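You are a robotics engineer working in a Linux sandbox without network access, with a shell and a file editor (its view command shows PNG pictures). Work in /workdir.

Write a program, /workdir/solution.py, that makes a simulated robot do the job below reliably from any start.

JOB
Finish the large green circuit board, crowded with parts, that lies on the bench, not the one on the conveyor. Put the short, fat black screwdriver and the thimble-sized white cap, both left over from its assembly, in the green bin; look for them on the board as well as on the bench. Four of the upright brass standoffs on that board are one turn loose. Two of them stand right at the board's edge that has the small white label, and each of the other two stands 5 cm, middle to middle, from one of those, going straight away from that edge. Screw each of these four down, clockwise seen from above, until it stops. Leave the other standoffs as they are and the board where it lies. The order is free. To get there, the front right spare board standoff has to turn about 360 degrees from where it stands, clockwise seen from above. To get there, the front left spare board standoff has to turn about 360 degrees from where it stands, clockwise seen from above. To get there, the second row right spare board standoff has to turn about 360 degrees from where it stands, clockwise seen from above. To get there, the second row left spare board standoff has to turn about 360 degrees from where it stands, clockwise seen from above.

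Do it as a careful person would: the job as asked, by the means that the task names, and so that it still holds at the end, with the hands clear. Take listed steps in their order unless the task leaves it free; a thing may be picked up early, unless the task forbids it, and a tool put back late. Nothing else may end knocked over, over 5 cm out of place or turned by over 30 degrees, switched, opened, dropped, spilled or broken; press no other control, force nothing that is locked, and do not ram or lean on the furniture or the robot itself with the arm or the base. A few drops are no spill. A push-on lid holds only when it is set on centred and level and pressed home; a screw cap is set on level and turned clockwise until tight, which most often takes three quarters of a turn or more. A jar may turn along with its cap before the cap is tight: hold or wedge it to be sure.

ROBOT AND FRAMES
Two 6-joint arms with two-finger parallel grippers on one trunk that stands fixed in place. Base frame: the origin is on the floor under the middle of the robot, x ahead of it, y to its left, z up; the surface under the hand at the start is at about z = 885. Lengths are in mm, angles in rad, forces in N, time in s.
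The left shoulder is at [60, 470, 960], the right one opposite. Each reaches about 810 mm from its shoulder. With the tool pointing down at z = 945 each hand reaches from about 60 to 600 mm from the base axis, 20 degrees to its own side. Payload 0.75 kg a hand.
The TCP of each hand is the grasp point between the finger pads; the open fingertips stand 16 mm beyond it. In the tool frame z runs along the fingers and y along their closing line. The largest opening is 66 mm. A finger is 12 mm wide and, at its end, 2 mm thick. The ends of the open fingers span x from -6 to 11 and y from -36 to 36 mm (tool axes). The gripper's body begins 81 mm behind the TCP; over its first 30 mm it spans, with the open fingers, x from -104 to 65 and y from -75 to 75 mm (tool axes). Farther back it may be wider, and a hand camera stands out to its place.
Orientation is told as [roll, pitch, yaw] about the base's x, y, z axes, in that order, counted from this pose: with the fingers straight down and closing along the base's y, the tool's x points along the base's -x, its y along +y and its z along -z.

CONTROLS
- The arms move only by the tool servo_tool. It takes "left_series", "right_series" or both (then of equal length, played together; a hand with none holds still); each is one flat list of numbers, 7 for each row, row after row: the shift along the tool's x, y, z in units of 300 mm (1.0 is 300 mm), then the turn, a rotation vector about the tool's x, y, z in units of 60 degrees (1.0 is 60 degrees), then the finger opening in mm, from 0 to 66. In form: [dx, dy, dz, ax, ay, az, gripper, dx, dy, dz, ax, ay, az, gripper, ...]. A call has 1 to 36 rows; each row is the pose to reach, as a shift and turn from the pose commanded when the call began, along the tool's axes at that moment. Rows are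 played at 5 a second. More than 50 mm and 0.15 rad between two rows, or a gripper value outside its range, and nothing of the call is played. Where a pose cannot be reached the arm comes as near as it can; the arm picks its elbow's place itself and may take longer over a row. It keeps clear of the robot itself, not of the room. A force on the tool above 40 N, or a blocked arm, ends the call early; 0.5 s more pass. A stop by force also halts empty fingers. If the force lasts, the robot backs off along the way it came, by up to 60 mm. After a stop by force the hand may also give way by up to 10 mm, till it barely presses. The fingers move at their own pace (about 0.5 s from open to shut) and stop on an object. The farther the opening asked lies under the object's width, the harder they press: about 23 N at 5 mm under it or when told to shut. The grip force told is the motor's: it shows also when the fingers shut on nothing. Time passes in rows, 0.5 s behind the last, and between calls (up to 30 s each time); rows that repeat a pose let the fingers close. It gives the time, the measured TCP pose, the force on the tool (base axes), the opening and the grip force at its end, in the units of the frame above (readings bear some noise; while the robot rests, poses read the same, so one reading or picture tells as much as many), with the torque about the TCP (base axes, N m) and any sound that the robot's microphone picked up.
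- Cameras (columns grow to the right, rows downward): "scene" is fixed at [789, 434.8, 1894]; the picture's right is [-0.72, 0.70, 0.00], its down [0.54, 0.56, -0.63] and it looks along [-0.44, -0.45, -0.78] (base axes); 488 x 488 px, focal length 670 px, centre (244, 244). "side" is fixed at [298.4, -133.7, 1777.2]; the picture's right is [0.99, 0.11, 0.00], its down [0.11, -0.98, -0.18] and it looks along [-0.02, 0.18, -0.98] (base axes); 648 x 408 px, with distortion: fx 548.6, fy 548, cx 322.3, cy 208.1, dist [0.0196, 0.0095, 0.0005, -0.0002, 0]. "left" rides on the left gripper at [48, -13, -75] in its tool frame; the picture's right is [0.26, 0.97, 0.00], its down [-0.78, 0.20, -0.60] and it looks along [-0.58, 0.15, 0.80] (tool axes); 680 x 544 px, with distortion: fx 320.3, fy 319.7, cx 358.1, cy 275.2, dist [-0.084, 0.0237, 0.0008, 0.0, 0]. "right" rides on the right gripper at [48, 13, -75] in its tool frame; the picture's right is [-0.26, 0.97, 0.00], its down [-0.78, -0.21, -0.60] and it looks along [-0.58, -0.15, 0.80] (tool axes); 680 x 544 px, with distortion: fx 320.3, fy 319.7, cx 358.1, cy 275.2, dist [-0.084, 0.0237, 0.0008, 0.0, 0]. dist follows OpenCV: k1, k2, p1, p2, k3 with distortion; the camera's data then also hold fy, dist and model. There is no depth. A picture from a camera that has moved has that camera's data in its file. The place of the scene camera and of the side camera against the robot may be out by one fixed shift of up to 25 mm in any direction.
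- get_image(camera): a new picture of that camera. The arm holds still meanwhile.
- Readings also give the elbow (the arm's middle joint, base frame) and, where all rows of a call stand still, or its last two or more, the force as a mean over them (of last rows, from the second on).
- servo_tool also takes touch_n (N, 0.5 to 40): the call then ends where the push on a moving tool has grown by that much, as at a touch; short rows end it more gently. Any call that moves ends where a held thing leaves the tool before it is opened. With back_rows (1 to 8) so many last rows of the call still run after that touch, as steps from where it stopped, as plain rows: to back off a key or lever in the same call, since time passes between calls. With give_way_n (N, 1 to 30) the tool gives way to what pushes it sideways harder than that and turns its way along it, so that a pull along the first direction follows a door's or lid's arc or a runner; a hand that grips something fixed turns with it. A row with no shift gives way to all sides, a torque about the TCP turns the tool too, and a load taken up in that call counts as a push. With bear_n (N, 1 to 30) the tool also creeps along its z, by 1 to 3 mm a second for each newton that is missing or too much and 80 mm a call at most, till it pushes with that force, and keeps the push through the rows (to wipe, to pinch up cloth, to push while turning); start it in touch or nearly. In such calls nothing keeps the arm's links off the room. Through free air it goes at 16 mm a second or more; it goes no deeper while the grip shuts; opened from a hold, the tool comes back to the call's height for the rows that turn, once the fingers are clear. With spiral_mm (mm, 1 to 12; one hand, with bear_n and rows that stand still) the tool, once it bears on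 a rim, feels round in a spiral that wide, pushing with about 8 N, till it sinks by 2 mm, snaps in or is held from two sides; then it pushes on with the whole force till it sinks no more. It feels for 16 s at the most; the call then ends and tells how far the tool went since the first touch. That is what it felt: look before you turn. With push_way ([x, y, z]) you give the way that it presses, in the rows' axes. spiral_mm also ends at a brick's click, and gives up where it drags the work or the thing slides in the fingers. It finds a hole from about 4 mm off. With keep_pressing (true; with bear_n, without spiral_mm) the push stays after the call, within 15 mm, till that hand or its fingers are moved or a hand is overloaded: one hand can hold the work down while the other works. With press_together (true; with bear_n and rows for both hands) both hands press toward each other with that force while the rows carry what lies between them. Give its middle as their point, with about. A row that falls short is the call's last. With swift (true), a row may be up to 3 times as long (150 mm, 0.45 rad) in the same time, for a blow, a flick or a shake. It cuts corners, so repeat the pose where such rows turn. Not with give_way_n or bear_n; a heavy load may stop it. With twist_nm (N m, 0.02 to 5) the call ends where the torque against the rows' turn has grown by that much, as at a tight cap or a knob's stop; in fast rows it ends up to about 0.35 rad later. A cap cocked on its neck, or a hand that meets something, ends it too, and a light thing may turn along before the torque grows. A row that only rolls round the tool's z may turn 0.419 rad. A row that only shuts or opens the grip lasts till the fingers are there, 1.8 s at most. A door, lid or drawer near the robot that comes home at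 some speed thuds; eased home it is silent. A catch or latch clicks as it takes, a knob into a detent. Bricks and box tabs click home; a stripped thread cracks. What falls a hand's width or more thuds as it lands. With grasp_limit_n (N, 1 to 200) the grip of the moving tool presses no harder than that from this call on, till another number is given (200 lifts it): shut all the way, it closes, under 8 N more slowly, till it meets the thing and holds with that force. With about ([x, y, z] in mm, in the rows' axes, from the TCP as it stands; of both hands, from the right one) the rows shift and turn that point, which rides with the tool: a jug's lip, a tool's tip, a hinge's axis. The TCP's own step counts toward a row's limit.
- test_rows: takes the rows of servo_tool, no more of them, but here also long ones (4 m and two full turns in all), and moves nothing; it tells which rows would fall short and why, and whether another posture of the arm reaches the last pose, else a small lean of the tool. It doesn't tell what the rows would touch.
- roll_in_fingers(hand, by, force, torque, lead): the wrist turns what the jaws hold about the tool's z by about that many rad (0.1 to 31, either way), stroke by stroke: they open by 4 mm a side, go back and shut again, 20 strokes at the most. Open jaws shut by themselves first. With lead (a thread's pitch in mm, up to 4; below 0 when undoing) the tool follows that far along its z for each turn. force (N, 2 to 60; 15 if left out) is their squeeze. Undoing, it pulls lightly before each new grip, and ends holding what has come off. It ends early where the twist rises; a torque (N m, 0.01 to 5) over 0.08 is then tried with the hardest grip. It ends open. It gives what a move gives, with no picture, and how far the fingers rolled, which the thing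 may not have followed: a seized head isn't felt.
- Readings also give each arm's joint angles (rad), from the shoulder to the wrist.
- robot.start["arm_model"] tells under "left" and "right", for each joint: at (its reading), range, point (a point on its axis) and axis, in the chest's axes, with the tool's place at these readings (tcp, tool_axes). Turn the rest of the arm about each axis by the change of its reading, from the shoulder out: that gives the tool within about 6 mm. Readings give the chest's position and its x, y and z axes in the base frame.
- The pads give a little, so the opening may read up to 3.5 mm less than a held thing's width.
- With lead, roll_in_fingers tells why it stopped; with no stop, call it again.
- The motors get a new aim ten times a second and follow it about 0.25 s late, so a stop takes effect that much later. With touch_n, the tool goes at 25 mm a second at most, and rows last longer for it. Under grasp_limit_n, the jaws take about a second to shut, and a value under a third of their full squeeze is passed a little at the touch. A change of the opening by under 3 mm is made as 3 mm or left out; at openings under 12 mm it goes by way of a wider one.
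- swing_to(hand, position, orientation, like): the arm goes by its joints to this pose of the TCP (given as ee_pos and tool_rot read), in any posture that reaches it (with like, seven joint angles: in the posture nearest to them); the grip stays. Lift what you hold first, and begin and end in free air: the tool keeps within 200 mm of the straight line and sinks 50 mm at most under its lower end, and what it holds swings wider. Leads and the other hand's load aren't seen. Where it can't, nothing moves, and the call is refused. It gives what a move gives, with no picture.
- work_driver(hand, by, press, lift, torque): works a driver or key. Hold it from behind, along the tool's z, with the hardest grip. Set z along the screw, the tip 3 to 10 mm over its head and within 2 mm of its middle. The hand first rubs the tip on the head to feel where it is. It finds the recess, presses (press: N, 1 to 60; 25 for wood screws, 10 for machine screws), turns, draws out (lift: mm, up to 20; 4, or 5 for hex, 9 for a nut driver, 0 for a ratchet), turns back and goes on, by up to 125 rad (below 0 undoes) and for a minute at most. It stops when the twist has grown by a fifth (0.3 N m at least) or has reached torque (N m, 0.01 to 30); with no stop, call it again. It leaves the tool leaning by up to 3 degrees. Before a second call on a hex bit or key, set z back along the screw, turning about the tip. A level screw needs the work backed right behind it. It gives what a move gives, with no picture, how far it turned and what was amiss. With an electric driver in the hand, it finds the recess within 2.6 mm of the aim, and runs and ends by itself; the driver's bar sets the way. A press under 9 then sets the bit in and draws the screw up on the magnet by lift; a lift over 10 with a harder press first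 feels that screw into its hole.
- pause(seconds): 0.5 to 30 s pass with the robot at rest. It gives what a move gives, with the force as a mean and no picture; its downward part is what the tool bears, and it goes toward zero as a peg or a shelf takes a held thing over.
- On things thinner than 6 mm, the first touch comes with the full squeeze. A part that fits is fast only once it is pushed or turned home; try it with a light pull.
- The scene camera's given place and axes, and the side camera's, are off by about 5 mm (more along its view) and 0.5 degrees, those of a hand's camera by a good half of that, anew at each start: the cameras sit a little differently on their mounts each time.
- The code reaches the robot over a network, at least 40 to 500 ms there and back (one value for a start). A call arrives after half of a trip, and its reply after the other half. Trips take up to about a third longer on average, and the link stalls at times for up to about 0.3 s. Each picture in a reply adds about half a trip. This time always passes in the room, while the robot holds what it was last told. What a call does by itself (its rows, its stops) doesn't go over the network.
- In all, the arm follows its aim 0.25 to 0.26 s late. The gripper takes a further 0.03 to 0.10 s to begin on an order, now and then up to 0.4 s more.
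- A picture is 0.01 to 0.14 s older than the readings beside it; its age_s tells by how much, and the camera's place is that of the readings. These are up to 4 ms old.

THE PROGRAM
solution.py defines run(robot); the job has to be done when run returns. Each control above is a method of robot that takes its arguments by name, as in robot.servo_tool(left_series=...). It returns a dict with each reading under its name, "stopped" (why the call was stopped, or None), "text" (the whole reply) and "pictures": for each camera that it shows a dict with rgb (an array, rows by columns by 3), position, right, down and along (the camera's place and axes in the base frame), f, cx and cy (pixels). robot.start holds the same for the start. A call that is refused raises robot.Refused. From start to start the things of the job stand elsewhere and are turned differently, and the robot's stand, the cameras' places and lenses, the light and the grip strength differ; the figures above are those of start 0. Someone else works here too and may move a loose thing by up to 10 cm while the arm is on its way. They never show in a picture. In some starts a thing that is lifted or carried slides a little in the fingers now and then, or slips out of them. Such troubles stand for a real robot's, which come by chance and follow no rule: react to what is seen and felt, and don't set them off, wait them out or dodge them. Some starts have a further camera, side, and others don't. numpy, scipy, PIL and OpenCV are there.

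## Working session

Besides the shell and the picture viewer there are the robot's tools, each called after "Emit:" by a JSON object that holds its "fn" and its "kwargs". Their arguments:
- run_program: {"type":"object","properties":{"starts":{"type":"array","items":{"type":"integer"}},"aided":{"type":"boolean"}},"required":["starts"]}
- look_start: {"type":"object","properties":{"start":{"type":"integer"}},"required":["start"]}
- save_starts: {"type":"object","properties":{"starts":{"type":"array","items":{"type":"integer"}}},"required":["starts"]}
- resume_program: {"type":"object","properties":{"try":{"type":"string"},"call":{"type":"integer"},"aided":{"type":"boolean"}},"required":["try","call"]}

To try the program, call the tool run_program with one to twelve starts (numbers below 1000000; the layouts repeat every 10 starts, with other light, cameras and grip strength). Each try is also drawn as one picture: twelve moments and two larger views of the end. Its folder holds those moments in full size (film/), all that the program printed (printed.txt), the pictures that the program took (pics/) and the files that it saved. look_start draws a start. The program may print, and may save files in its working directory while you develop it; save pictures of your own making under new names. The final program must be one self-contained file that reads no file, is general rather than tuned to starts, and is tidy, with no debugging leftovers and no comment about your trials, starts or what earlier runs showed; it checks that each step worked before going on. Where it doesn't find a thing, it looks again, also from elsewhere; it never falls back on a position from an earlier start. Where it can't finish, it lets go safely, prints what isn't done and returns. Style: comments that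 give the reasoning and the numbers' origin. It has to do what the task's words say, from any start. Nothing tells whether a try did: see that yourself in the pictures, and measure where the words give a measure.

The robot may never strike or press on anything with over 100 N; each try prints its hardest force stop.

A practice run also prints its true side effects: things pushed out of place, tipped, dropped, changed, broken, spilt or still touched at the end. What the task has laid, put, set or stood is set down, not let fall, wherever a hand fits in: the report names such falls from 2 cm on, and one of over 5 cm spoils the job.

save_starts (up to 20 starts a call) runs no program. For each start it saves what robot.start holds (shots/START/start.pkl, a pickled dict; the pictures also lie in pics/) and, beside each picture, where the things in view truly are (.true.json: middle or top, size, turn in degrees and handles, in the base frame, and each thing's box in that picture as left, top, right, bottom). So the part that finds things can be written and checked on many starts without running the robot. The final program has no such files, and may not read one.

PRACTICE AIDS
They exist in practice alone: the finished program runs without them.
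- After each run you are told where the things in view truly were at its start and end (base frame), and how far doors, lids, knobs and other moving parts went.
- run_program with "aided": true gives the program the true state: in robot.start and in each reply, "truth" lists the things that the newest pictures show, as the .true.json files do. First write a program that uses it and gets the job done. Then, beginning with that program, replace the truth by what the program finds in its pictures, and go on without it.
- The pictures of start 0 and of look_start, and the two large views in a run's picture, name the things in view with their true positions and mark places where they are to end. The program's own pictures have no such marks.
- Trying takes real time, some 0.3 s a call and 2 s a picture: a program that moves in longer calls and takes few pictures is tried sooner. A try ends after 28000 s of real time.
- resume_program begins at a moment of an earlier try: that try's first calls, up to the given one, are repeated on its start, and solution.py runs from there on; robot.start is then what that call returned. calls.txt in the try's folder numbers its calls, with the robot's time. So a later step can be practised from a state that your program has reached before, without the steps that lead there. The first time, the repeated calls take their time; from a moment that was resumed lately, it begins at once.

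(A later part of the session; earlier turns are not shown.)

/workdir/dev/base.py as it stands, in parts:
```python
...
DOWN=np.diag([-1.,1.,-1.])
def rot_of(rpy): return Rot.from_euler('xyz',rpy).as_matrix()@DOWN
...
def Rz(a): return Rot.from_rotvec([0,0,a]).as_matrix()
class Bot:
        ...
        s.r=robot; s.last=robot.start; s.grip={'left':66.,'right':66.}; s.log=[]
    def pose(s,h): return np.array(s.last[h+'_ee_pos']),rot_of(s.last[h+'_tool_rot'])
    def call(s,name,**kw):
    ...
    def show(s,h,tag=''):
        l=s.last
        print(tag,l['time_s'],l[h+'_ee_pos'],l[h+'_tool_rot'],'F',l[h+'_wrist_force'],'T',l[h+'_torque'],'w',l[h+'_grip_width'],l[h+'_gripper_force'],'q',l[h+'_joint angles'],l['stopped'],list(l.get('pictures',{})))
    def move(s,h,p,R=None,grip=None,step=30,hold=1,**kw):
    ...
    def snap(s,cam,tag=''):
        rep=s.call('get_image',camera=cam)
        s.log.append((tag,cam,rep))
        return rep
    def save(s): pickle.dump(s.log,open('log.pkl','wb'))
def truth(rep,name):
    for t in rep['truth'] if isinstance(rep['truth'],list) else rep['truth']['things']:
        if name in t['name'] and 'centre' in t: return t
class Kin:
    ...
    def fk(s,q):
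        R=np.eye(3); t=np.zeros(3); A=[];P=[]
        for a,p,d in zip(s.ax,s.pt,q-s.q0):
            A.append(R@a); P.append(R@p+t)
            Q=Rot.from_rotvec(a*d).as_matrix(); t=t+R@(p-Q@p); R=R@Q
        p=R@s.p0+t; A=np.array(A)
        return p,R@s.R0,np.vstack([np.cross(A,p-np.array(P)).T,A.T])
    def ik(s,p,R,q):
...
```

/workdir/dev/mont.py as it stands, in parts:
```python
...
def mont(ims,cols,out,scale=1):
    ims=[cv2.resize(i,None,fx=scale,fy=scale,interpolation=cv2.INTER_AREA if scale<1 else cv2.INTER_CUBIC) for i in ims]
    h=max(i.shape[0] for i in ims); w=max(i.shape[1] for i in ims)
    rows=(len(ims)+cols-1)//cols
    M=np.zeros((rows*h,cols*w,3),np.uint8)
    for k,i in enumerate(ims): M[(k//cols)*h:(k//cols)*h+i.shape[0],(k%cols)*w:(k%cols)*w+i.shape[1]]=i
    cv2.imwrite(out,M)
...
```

Emit:
{"fn": "run_program", "kwargs": {"starts": [1,12]}}

```text
start 1: the program ran to its end; ended at 124 s after 81 calls; force stops 0; side effects: none; picture: runs/003_start1/film.png
truly, at the start (base frame, mm): stubby screwdriver middle [410.0, 120.0, 903.0], turned -90.0 degrees; green pass bin top [376.0, -181.0, 888.0], turned 87.0 degrees; front right spare board standoff middle [261.0, 42.0, 903.0], turned to 1080.0 degrees (shut 0.0, open 1440.0); front left spare board standoff middle [264.0, 197.0, 903.0], turned to 1080.0 degrees (shut 0.0, open 1440.0); second row right spare board standoff middle [314.0, 44.0, 903.0], turned to 1080.0 degrees (shut 0.0, open 1440.0); second row left spare board standoff middle [314.0, 202.0, 903.0], turned to 1080.0 degrees (shut 0.0, open 1440.0); white dust cap middle [429.0, 8.0, 894.0], turned 172.0 degrees; third row left spare board standoff middle [364.0, 200.0, 902.0], turned to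 1440.0 degrees (shut 0.0, open 1440.0); left edge near spare board standoff middle [356.0, 258.0, 902.0], turned to 1440.0 degrees (shut 0.0, open 1440.0); second row middle spare board standoff middle [291.0, 114.0, 902.0], turned to 1440.0 degrees (shut 0.0, open 1440.0); spare circuit board middle [380.0, 150.0, 902.0], turned -90.0 degrees; third row right spare board standoff middle [368.0, 114.0, 902.0], turned to 1440.0 degrees (shut 0.0, open 1440.0); left edge far spare board standoff middle [397.0, 258.0, 902.0], turned to 1440.0 degrees (shut 0.0, open 1440.0); green pass bin middle [376.0, -180.0, 907.0], turned 87.0 degrees; rear left spare board standoff middle [479.0, 193.0, 902.0], turned to 1440.0 degrees (shut 0.0, open 1440.0); rear right spare board standoff middle [482.0, 42.0, 902.0], turned to 1440.0 degrees (shut 0.0, open 1440.0)
truly, at the end (base frame, mm): stubby screwdriver middle [410.0, 120.0, 903.0], turned -90.0 degrees; green pass bin top [376.0, -181.0, 888.0], turned 87.0 degrees; front right spare board standoff middle [261.0, 42.0, 903.0], turned to 1080.0 degrees (shut 0.0, open 1440.0); front left spare board standoff middle [264.0, 197.0, 903.0], turned to 1080.0 degrees (shut 0.0, open 1440.0); second row right spare board standoff middle [314.0, 44.0, 903.0], turned to 1080.0 degrees (shut 0.0, open 1440.0); second row left spare board standoff middle [314.0, 202.0, 903.0], turned to 1080.0 degrees (shut 0.0, open 1440.0); white dust cap middle [429.0, 8.0, 894.0], turned 172.0 degrees; second row middle spare board standoff middle [291.0, 114.0, 902.0], turned to 1440.0 degrees (shut 0.0, open 1440.0); third row left spare board standoff middle [364.0, 200.0, 902.0], turned to 1440.0 degrees (shut 0.0, open 1440.0); left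 edge near spare board standoff middle [356.0, 258.0, 902.0], turned to 1440.0 degrees (shut 0.0, open 1440.0); green pass bin middle [376.0, -180.0, 907.0], turned 87.0 degrees; spare circuit board middle [380.0, 150.0, 902.0], turned -90.0 degrees; third row right spare board standoff middle [368.0, 114.0, 902.0], turned to 1440.0 degrees (shut 0.0, open 1440.0); left edge far spare board standoff middle [397.0, 258.0, 902.0], turned to 1440.0 degrees (shut 0.0, open 1440.0); rear left spare board standoff middle [479.0, 193.0, 902.0], turned to 1440.0 degrees (shut 0.0, open 1440.0); rear right spare board standoff middle [482.0, 42.0, 902.0], turned to 1440.0 degrees (shut 0.0, open 1440.0)
truly, parts that move: front right spare board standoff turns from 0 (shut) to 1440 (open) degrees: 1080 at the start, 1080 to 1080 on the way, 1080 at the end; front left spare board standoff turns from 0 (shut) to 1440 (open) degrees: 1080 at the start, 1080 to 1080 on the way, 1080 at the end; second row right spare board standoff turns from 0 (shut) to 1440 (open) degrees: 1080 at the start, 1080 to 1080 on the way, 1080 at the end; second row left spare board standoff turns from 0 (shut) to 1440 (open) degrees: 1080 at the start, 1080 to 1080 on the way, 1080 at the end; third row left spare board standoff turns from 0 (shut) to 1440 (open) degrees: 1440 at the start, 1440 to 1440 on the way, 1440 at the end; left edge near spare board standoff turns from 0 (shut) to 1440 (open) degrees: 1440 at the start, 1440 to 1440 on the way, 1440 at the end; second row middle spare board standoff turns from 0 (shut) to 1440 (open) degrees: 1440 at the start, 1440 to 1440 on the way, 1440 at the end; third row right spare board standoff turns from 0 (shut) to 1440 (open) degrees: 1440 at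 the start, 1440 to 1440 on the way, 1440 at the end

start 12: the program ran to its end; ended at 137 s after 81 calls; force stops 0; side effects: none; picture: runs/003_start12/film.png
truly, at the start (base frame, mm): stubby screwdriver middle [460.0, 70.0, 903.0], turned -90.0 degrees; green pass bin top [384.0, -114.0, 888.0], turned -92.0 degrees; front right spare board standoff middle [311.0, -8.0, 903.0], turned to 1080.0 degrees (shut 0.0, open 1440.0); front left spare board standoff middle [314.0, 147.0, 903.0], turned to 1080.0 degrees (shut 0.0, open 1440.0); second row right spare board standoff middle [364.0, -6.0, 903.0], turned to 1080.0 degrees (shut 0.0, open 1440.0); second row left spare board standoff middle [364.0, 152.0, 903.0], turned to 1080.0 degrees (shut 0.0, open 1440.0); white dust cap middle [523.0, -93.0, 894.0], turned 19.0 degrees; second row middle spare board standoff middle [341.0, 64.0, 902.0], turned to 1440.0 degrees (shut 0.0, open 1440.0); green pass bin middle [384.0, -116.0, 907.0], turned -92.0 degrees; third row left spare board standoff middle [414.0, 150.0, 902.0], turned to 1440.0 degrees (shut 0.0, open 1440.0); third row right spare board standoff middle [418.0, 64.0, 902.0], turned to 1440.0 degrees (shut 0.0, open 1440.0); spare circuit board middle [430.0, 100.0, 902.0], turned -90.0 degrees; left edge near spare board standoff middle [406.0, 208.0, 902.0], turned to 1440.0 degrees (shut 0.0, open 1440.0); left edge far spare board standoff middle [447.0, 208.0, 902.0], turned to 1440.0 degrees (shut 0.0, open 1440.0); rear left spare board standoff middle [529.0, 143.0, 902.0], turned to 1440.0 degrees (shut 0.0, open 1440.0); rear right spare board standoff middle [532.0, -8.0, 902.0], turned to 1440.0 degrees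 (shut 0.0, open 1440.0)
truly, at the end (base frame, mm): stubby screwdriver middle [460.0, 70.0, 903.0], turned -90.0 degrees; green pass bin top [384.0, -114.0, 888.0], turned -92.0 degrees; front right spare board standoff middle [311.0, -8.0, 903.0], turned to 1080.0 degrees (shut 0.0, open 1440.0); front left spare board standoff middle [314.0, 147.0, 903.0], turned to 1080.0 degrees (shut 0.0, open 1440.0); second row right spare board standoff middle [364.0, -6.0, 903.0], turned to 1080.0 degrees (shut 0.0, open 1440.0); second row left spare board standoff middle [364.0, 152.0, 903.0], turned to 1080.0 degrees (shut 0.0, open 1440.0); white dust cap middle [523.0, -93.0, 894.0], turned 19.0 degrees; left edge near spare board standoff middle [406.0, 208.0, 902.0], turned to 1440.0 degrees (shut 0.0, open 1440.0); green pass bin middle [384.0, -116.0, 907.0], turned -92.0 degrees; second row middle spare board standoff middle [341.0, 64.0, 902.0], turned to 1440.0 degrees (shut 0.0, open 1440.0); third row left spare board standoff middle [414.0, 150.0, 902.0], turned to 1440.0 degrees (shut 0.0, open 1440.0); left edge far spare board standoff middle [447.0, 208.0, 902.0], turned to 1440.0 degrees (shut 0.0, open 1440.0); spare circuit board middle [430.0, 100.0, 902.0], turned -90.0 degrees; third row right spare board standoff middle [418.0, 64.0, 902.0], turned to 1440.0 degrees (shut 0.0, open 1440.0); rear left spare board standoff middle [529.0, 143.0, 902.0], turned to 1440.0 degrees (shut 0.0, open 1440.0); rear right spare board standoff middle [532.0, -8.0, 902.0], turned to 1440.0 degrees (shut 0.0, open 1440.0)
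truly, parts that move: front right spare board standoff turns from 0 (shut) to 1440 (open) degrees: 1080 at the start, 1080 to 1080 on the way, 1080 at the end; front left spare board standoff turns from 0 (shut) to 1440 (open) degrees: 1080 at the start, 1080 to 1080 on the way, 1080 at the end; second row right spare board standoff turns from 0 (shut) to 1440 (open) degrees: 1080 at the start, 1080 to 1080 on the way, 1080 at the end; second row left spare board standoff turns from 0 (shut) to 1440 (open) degrees: 1080 at the start, 1080 to 1080 on the way, 1080 at the end; second row middle spare board standoff turns from 0 (shut) to 1440 (open) degrees: 1440 at the start, 1440 to 1440 on the way, 1440 at the end; third row left spare board standoff turns from 0 (shut) to 1440 (open) degrees: 1440 at the start, 1440 to 1440 on the way, 1440 at the end; third row right spare board standoff turns from 0 (shut) to 1440 (open) degrees: 1440 at the start, 1440 to 1440 on the way, 1440 at the end; left edge near spare board standoff turns from 0 (shut) to 1440 (open) degrees: 1440 at the start, 1440 to 1440 on the way, 1440 at the end
```

```bash
cd /workdir; cat > dev/t2.py <<'E'
import pickle,sys,cv2,numpy as np
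sys.path.insert(0,'dev')
from base import *
import matplotlib; matplotlib.use('Agg'); import matplotlib.pyplot as plt
np.set_printoptions(precision=1,suppress=True,linewidth=170)
fig,ax=plt.subplots(4,6,figsize=(18,10))
for r,(run,h) in enumerate([(a,b) for a in ('003_start1','003_start12') for b in ('left','right')]):
    st,out=pickle.load(open(f'runs/{run}/log.pkl','rb'))
    k=Kin(st,h); Q=[];C=[];T=[];E=[]
    for cmd,rep in out:
        q=np.array(rep[h+'_joint angles'])[k.idx]
        qm=k.ik(np.array(rep[h+'_ee_pos']),rot_of(rep[h+'_tool_rot']),q)
        E.append(qm-q)
        Q.append(q); C.append(k.ik(*cmd[h],q)); J=k.fk(q)[2]
        T.append(J.T@np.r_[np.array(rep[h+'_wrist_force'])/1000,rep[h+'_torque']])
    Q,C,T=map(np.array,(Q,C,T)); print(np.abs(E).max(0)*1000)
    for j in range(6):
        ax[r,j].scatter(np.clip(C[1:,j]-Q[:-1,j],-.08,.08)*1000,(C-Q)[1:,j]*1000,c=T[1:,j],cmap='coolwarm'); ax[r,j].grid()
        ax[r,j].set_title('T %.2f..%.2f'%(T[:,j].min(),T[:,j].max()))
    if r==0: print((C-Q)[20:28]*1000)
plt.tight_layout(); plt.savefig('v/a.png',dpi=85)
E
python3 dev/t2.py
```

```text
Traceback (most recent call last):
  File "/workdir/dev/t2.py", line 4, in <module>
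    import matplotlib; matplotlib.use('Agg'); import matplotlib.pyplot as plt
    ^^^^^^^^^^^^^^^^^
ModuleNotFoundError: No module named 'matplotlib'
```

```bash
cd /workdir; cat > dev/plot.py <<'E'
import cv2,numpy as np
def scatter(x,y,title='',size=(280,220),c=None):
    x=np.array(x,float);y=np.array(y,float); W,H=size
    im=np.full((H,W,3),255,np.uint8); x0,x1,y0,y1=x.min(),x.max(),y.min(),y.max()
    fx=lambda v:int(10+(v-x0)/(x1-x0+1e-9)*(W-20)); fy=lambda v:int(H-10-(v-y0)/(y1-y0+1e-9)*(H-45))
    cv2.line(im,(fx(0),30),(fx(0),H),(200,200,200)); cv2.line(im,(0,fy(0)),(W,fy(0)),(200,200,200))
    for i,(a,b) in enumerate(zip(x,y)): cv2.circle(im,(fx(a),fy(b)),2,(0,0,0) if c is None else ((0,0,255) if c[i]>0 else (255,0,0)),-1)
    cv2.putText(im,title,(2,12),0,.4,(0,0,0)); cv2.putText(im,'x %.1f..%.1f y %.1f..%.1f'%(x0,x1,y0,y1),(2,26),0,.4,(0,0,0)); cv2.rectangle(im,(0,0),(W-1,H-1),(0,0,0))
    return im
E
cat > dev/t2.py <<'E'
import pickle,sys,cv2,numpy as np
sys.path.insert(0,'dev')
from base import *
from plot import *; from mont import mont
np.set_printoptions(precision=1,suppress=True,linewidth=170)
ims=[]
for r,(run,h) in enumerate([(a,b) for a in ('003_start1','003_start12') for b in ('left','right')]):
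    st,out=pickle.load(open(f'runs/{run}/log.pkl','rb'))
    k=Kin(st,h); Q=[];C=[];T=[];E=[]
    for cmd,rep in out:
        q=np.array(rep[h+'_joint angles'])[k.idx]
        qm=k.ik(np.array(rep[h+'_ee_pos']),rot_of(rep[h+'_tool_rot']),q)
        E.append(qm-q)
        Q.append(q); C.append(k.ik(*cmd[h],q)); J=k.fk(q)[2]
        T.append(J.T@np.r_[np.array(rep[h+'_wrist_force'])/1000,rep[h+'_torque']])
    Q,C,T=map(np.array,(Q,C,T)); print(np.abs(E).max(0)*1000)
    for j in range(6):
        ims.append(scatter(np.clip(C[1:,j]-Q[:-1,j],-.08,.08)*1000,(C-Q)[1:,j]*1000,'j%d T %.2f..%.2f'%(j,T[:,j].min(),T[:,j].max()),c=T[1:,j]))
    if r==0: print((C-Q)[20:28]*1000)
mont(ims,6,'v/a.png')
E
python3 dev/t2.py
```

```text
[2.5 2.4 2.6 1.9 2.8 2.8]
[[ -1.6   0.4   1.3   1.2  -1.5  -7.1]
 [ -2.1  -2.4   6.6  -0.3   0.   -5.6]
 [ -6.1  -8.3  10.5   0.8  -6.7  -4.8]
 [ -6.3   4.5  -2.3   2.8   3.4  -6.5]
 [ -6.4 -15.3   7.4   1.4  -1.3  -3.7]
 [ -4.4 -13.3   7.4   1.4  -1.3  -3.7]
 [ -4.4 -13.3   6.4   1.4  -1.3  -3.7]
 [ -5.7  19.9 -17.4  -2.4   8.9  -6.3]]
[1.9 2.2 3.5 2.5 2.8 2.8]
[2.  2.  3.5 2.2 2.9 2.7]
[2.3 2.4 3.2 2.1 2.4 3.3]
```

View /workdir/v/a.png

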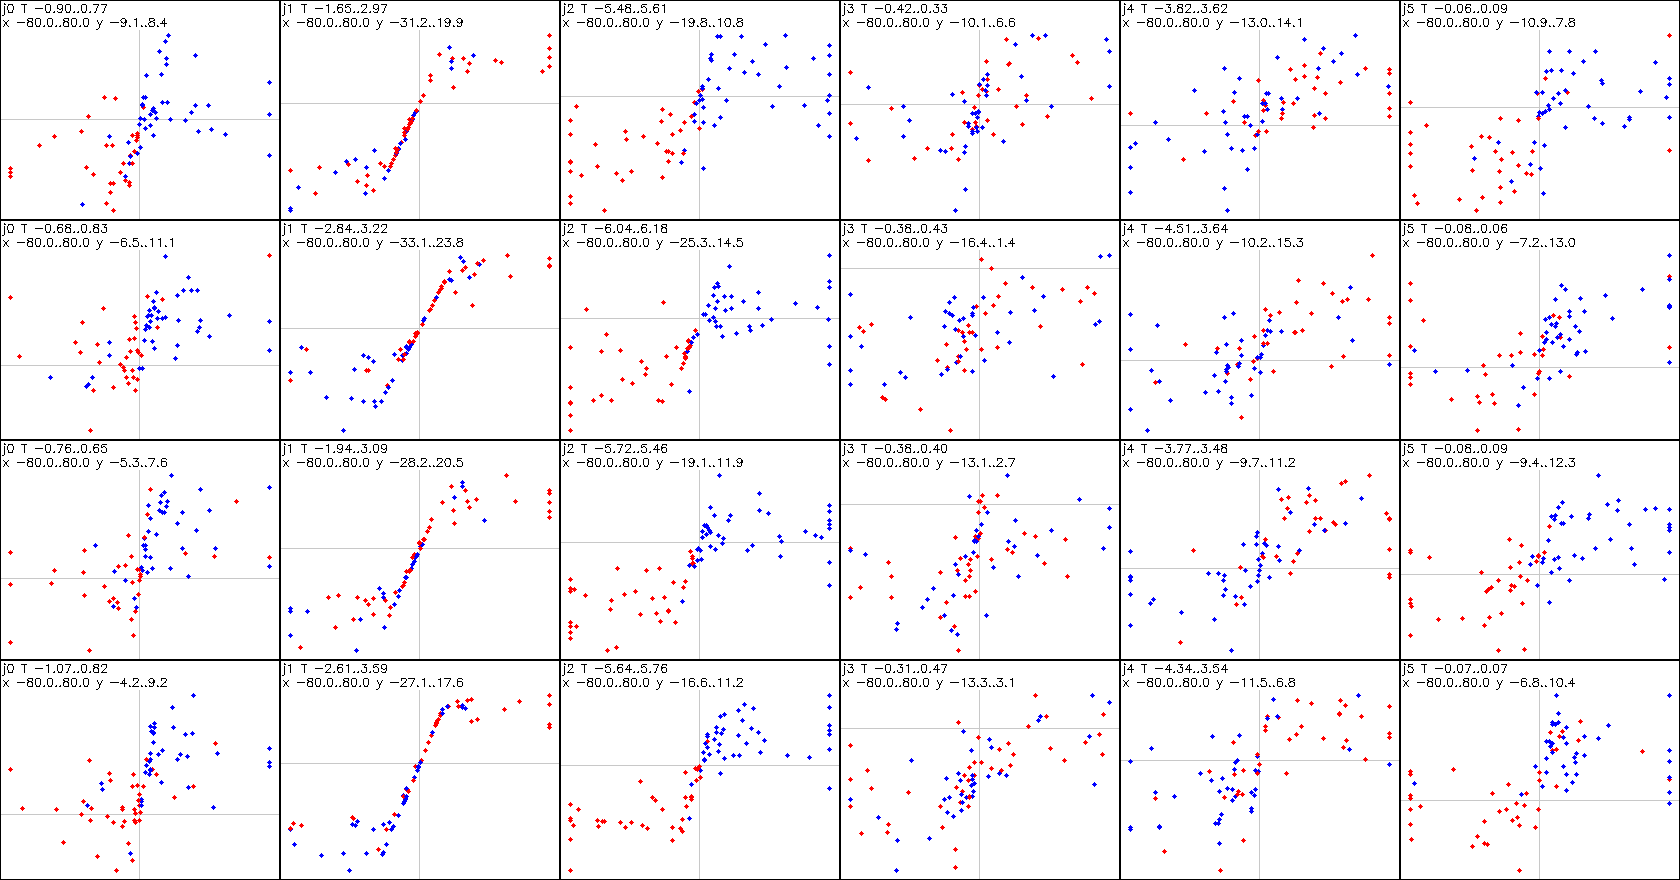

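```bash
cd /workdir; cat > dev/e3.py <<'E'
def run(robot):
    b=Bot(robot); b.show=lambda *a:None
    T=robot.start
    fl=np.array(truth(T,'front left')['centre']); fr=fl+[-3,-155,0]; sd=fl+[146,-51,0]
    cap=np.array(truth(T,'white dust')['centre']); bn=np.array(truth(T,'green pass')['centre'])
    def lean(h,p,a):
        u=np.array([p[0]-60,p[1]-(470 if h=='left' else -470),0.]); u/=np.linalg.norm(u)
        return Rot.from_rotvec(np.cross(u,[0,0,1])*np.radians(a)).as_matrix()
    def shot(h,tag,p,R=DOWN,g=66):
        b.move(h,p,R,grip=g,hold=2); st={k:v for k,v in b.last.items() if k not in('pictures','truth')}
        b.snap(h,tag); b.log[-1][2].update({'state':st})
    P=lambda p,dx,dy,z:[p[0]+dx,p[1]+dy,z]
    b.move('right',[250,-300,1110],DOWN)
    shot('left','survey',[310,130,1090])
    shot('left','board',P(fl,40,-50,1040))
    shot('left','sd_hi',P(sd,0,0,990),lean('left',sd,12)@DOWN)
    shot('left','sd_lo',P(sd,0,0,955),Rot.from_rotvec([-0.35,0,0]).as_matrix()@Rz(-np.pi/2)@DOWN)
    shot('left','s2l',P(fl,50,5,960),Rz(-0.8)@DOWN,20)
    shot('left','sfl',P(fl,0,0,960),DOWN,20)
    shot('left','sfr',P(fr,0,0,960),Rz(0.6)@DOWN,20)
    b.move('left',P(fr,0,0,1000),DOWN)
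    shot('left','park',[250,300,1110])
    shot('right','survey',[310,-130,1090])
    shot('right','board',P(fr,40,0,1040))
    shot('right','s2r',P(fr,53,2,965),Rz(0.8)@DOWN,20)
    shot('right','sfr',P(fr,0,0,960),DOWN,20)
    b.move('right',P(fr,0,0,1000),DOWN,66)
    shot('right','cap_hi',P(cap,0,0,1000),lean('right',cap,20)@DOWN)
    shot('right','cap_lo',P(cap,0,0,950),lean('right',cap,20)@Rz(0.8)@DOWN)
    b.move('right',P(cap,-30,-30,1010))
    shot('right','bin_hi',P(bn,40,0,1060))
    shot('right','bin_lo',P(bn,0,0,990),Rz(0.8)@DOWN,36)
    b.log.append(('start','',{k:v for k,v in robot.start.items()}))
    b.save()
E
cat dev/base.py dev/e3.py > solution.py
```

```text
(no output)
```

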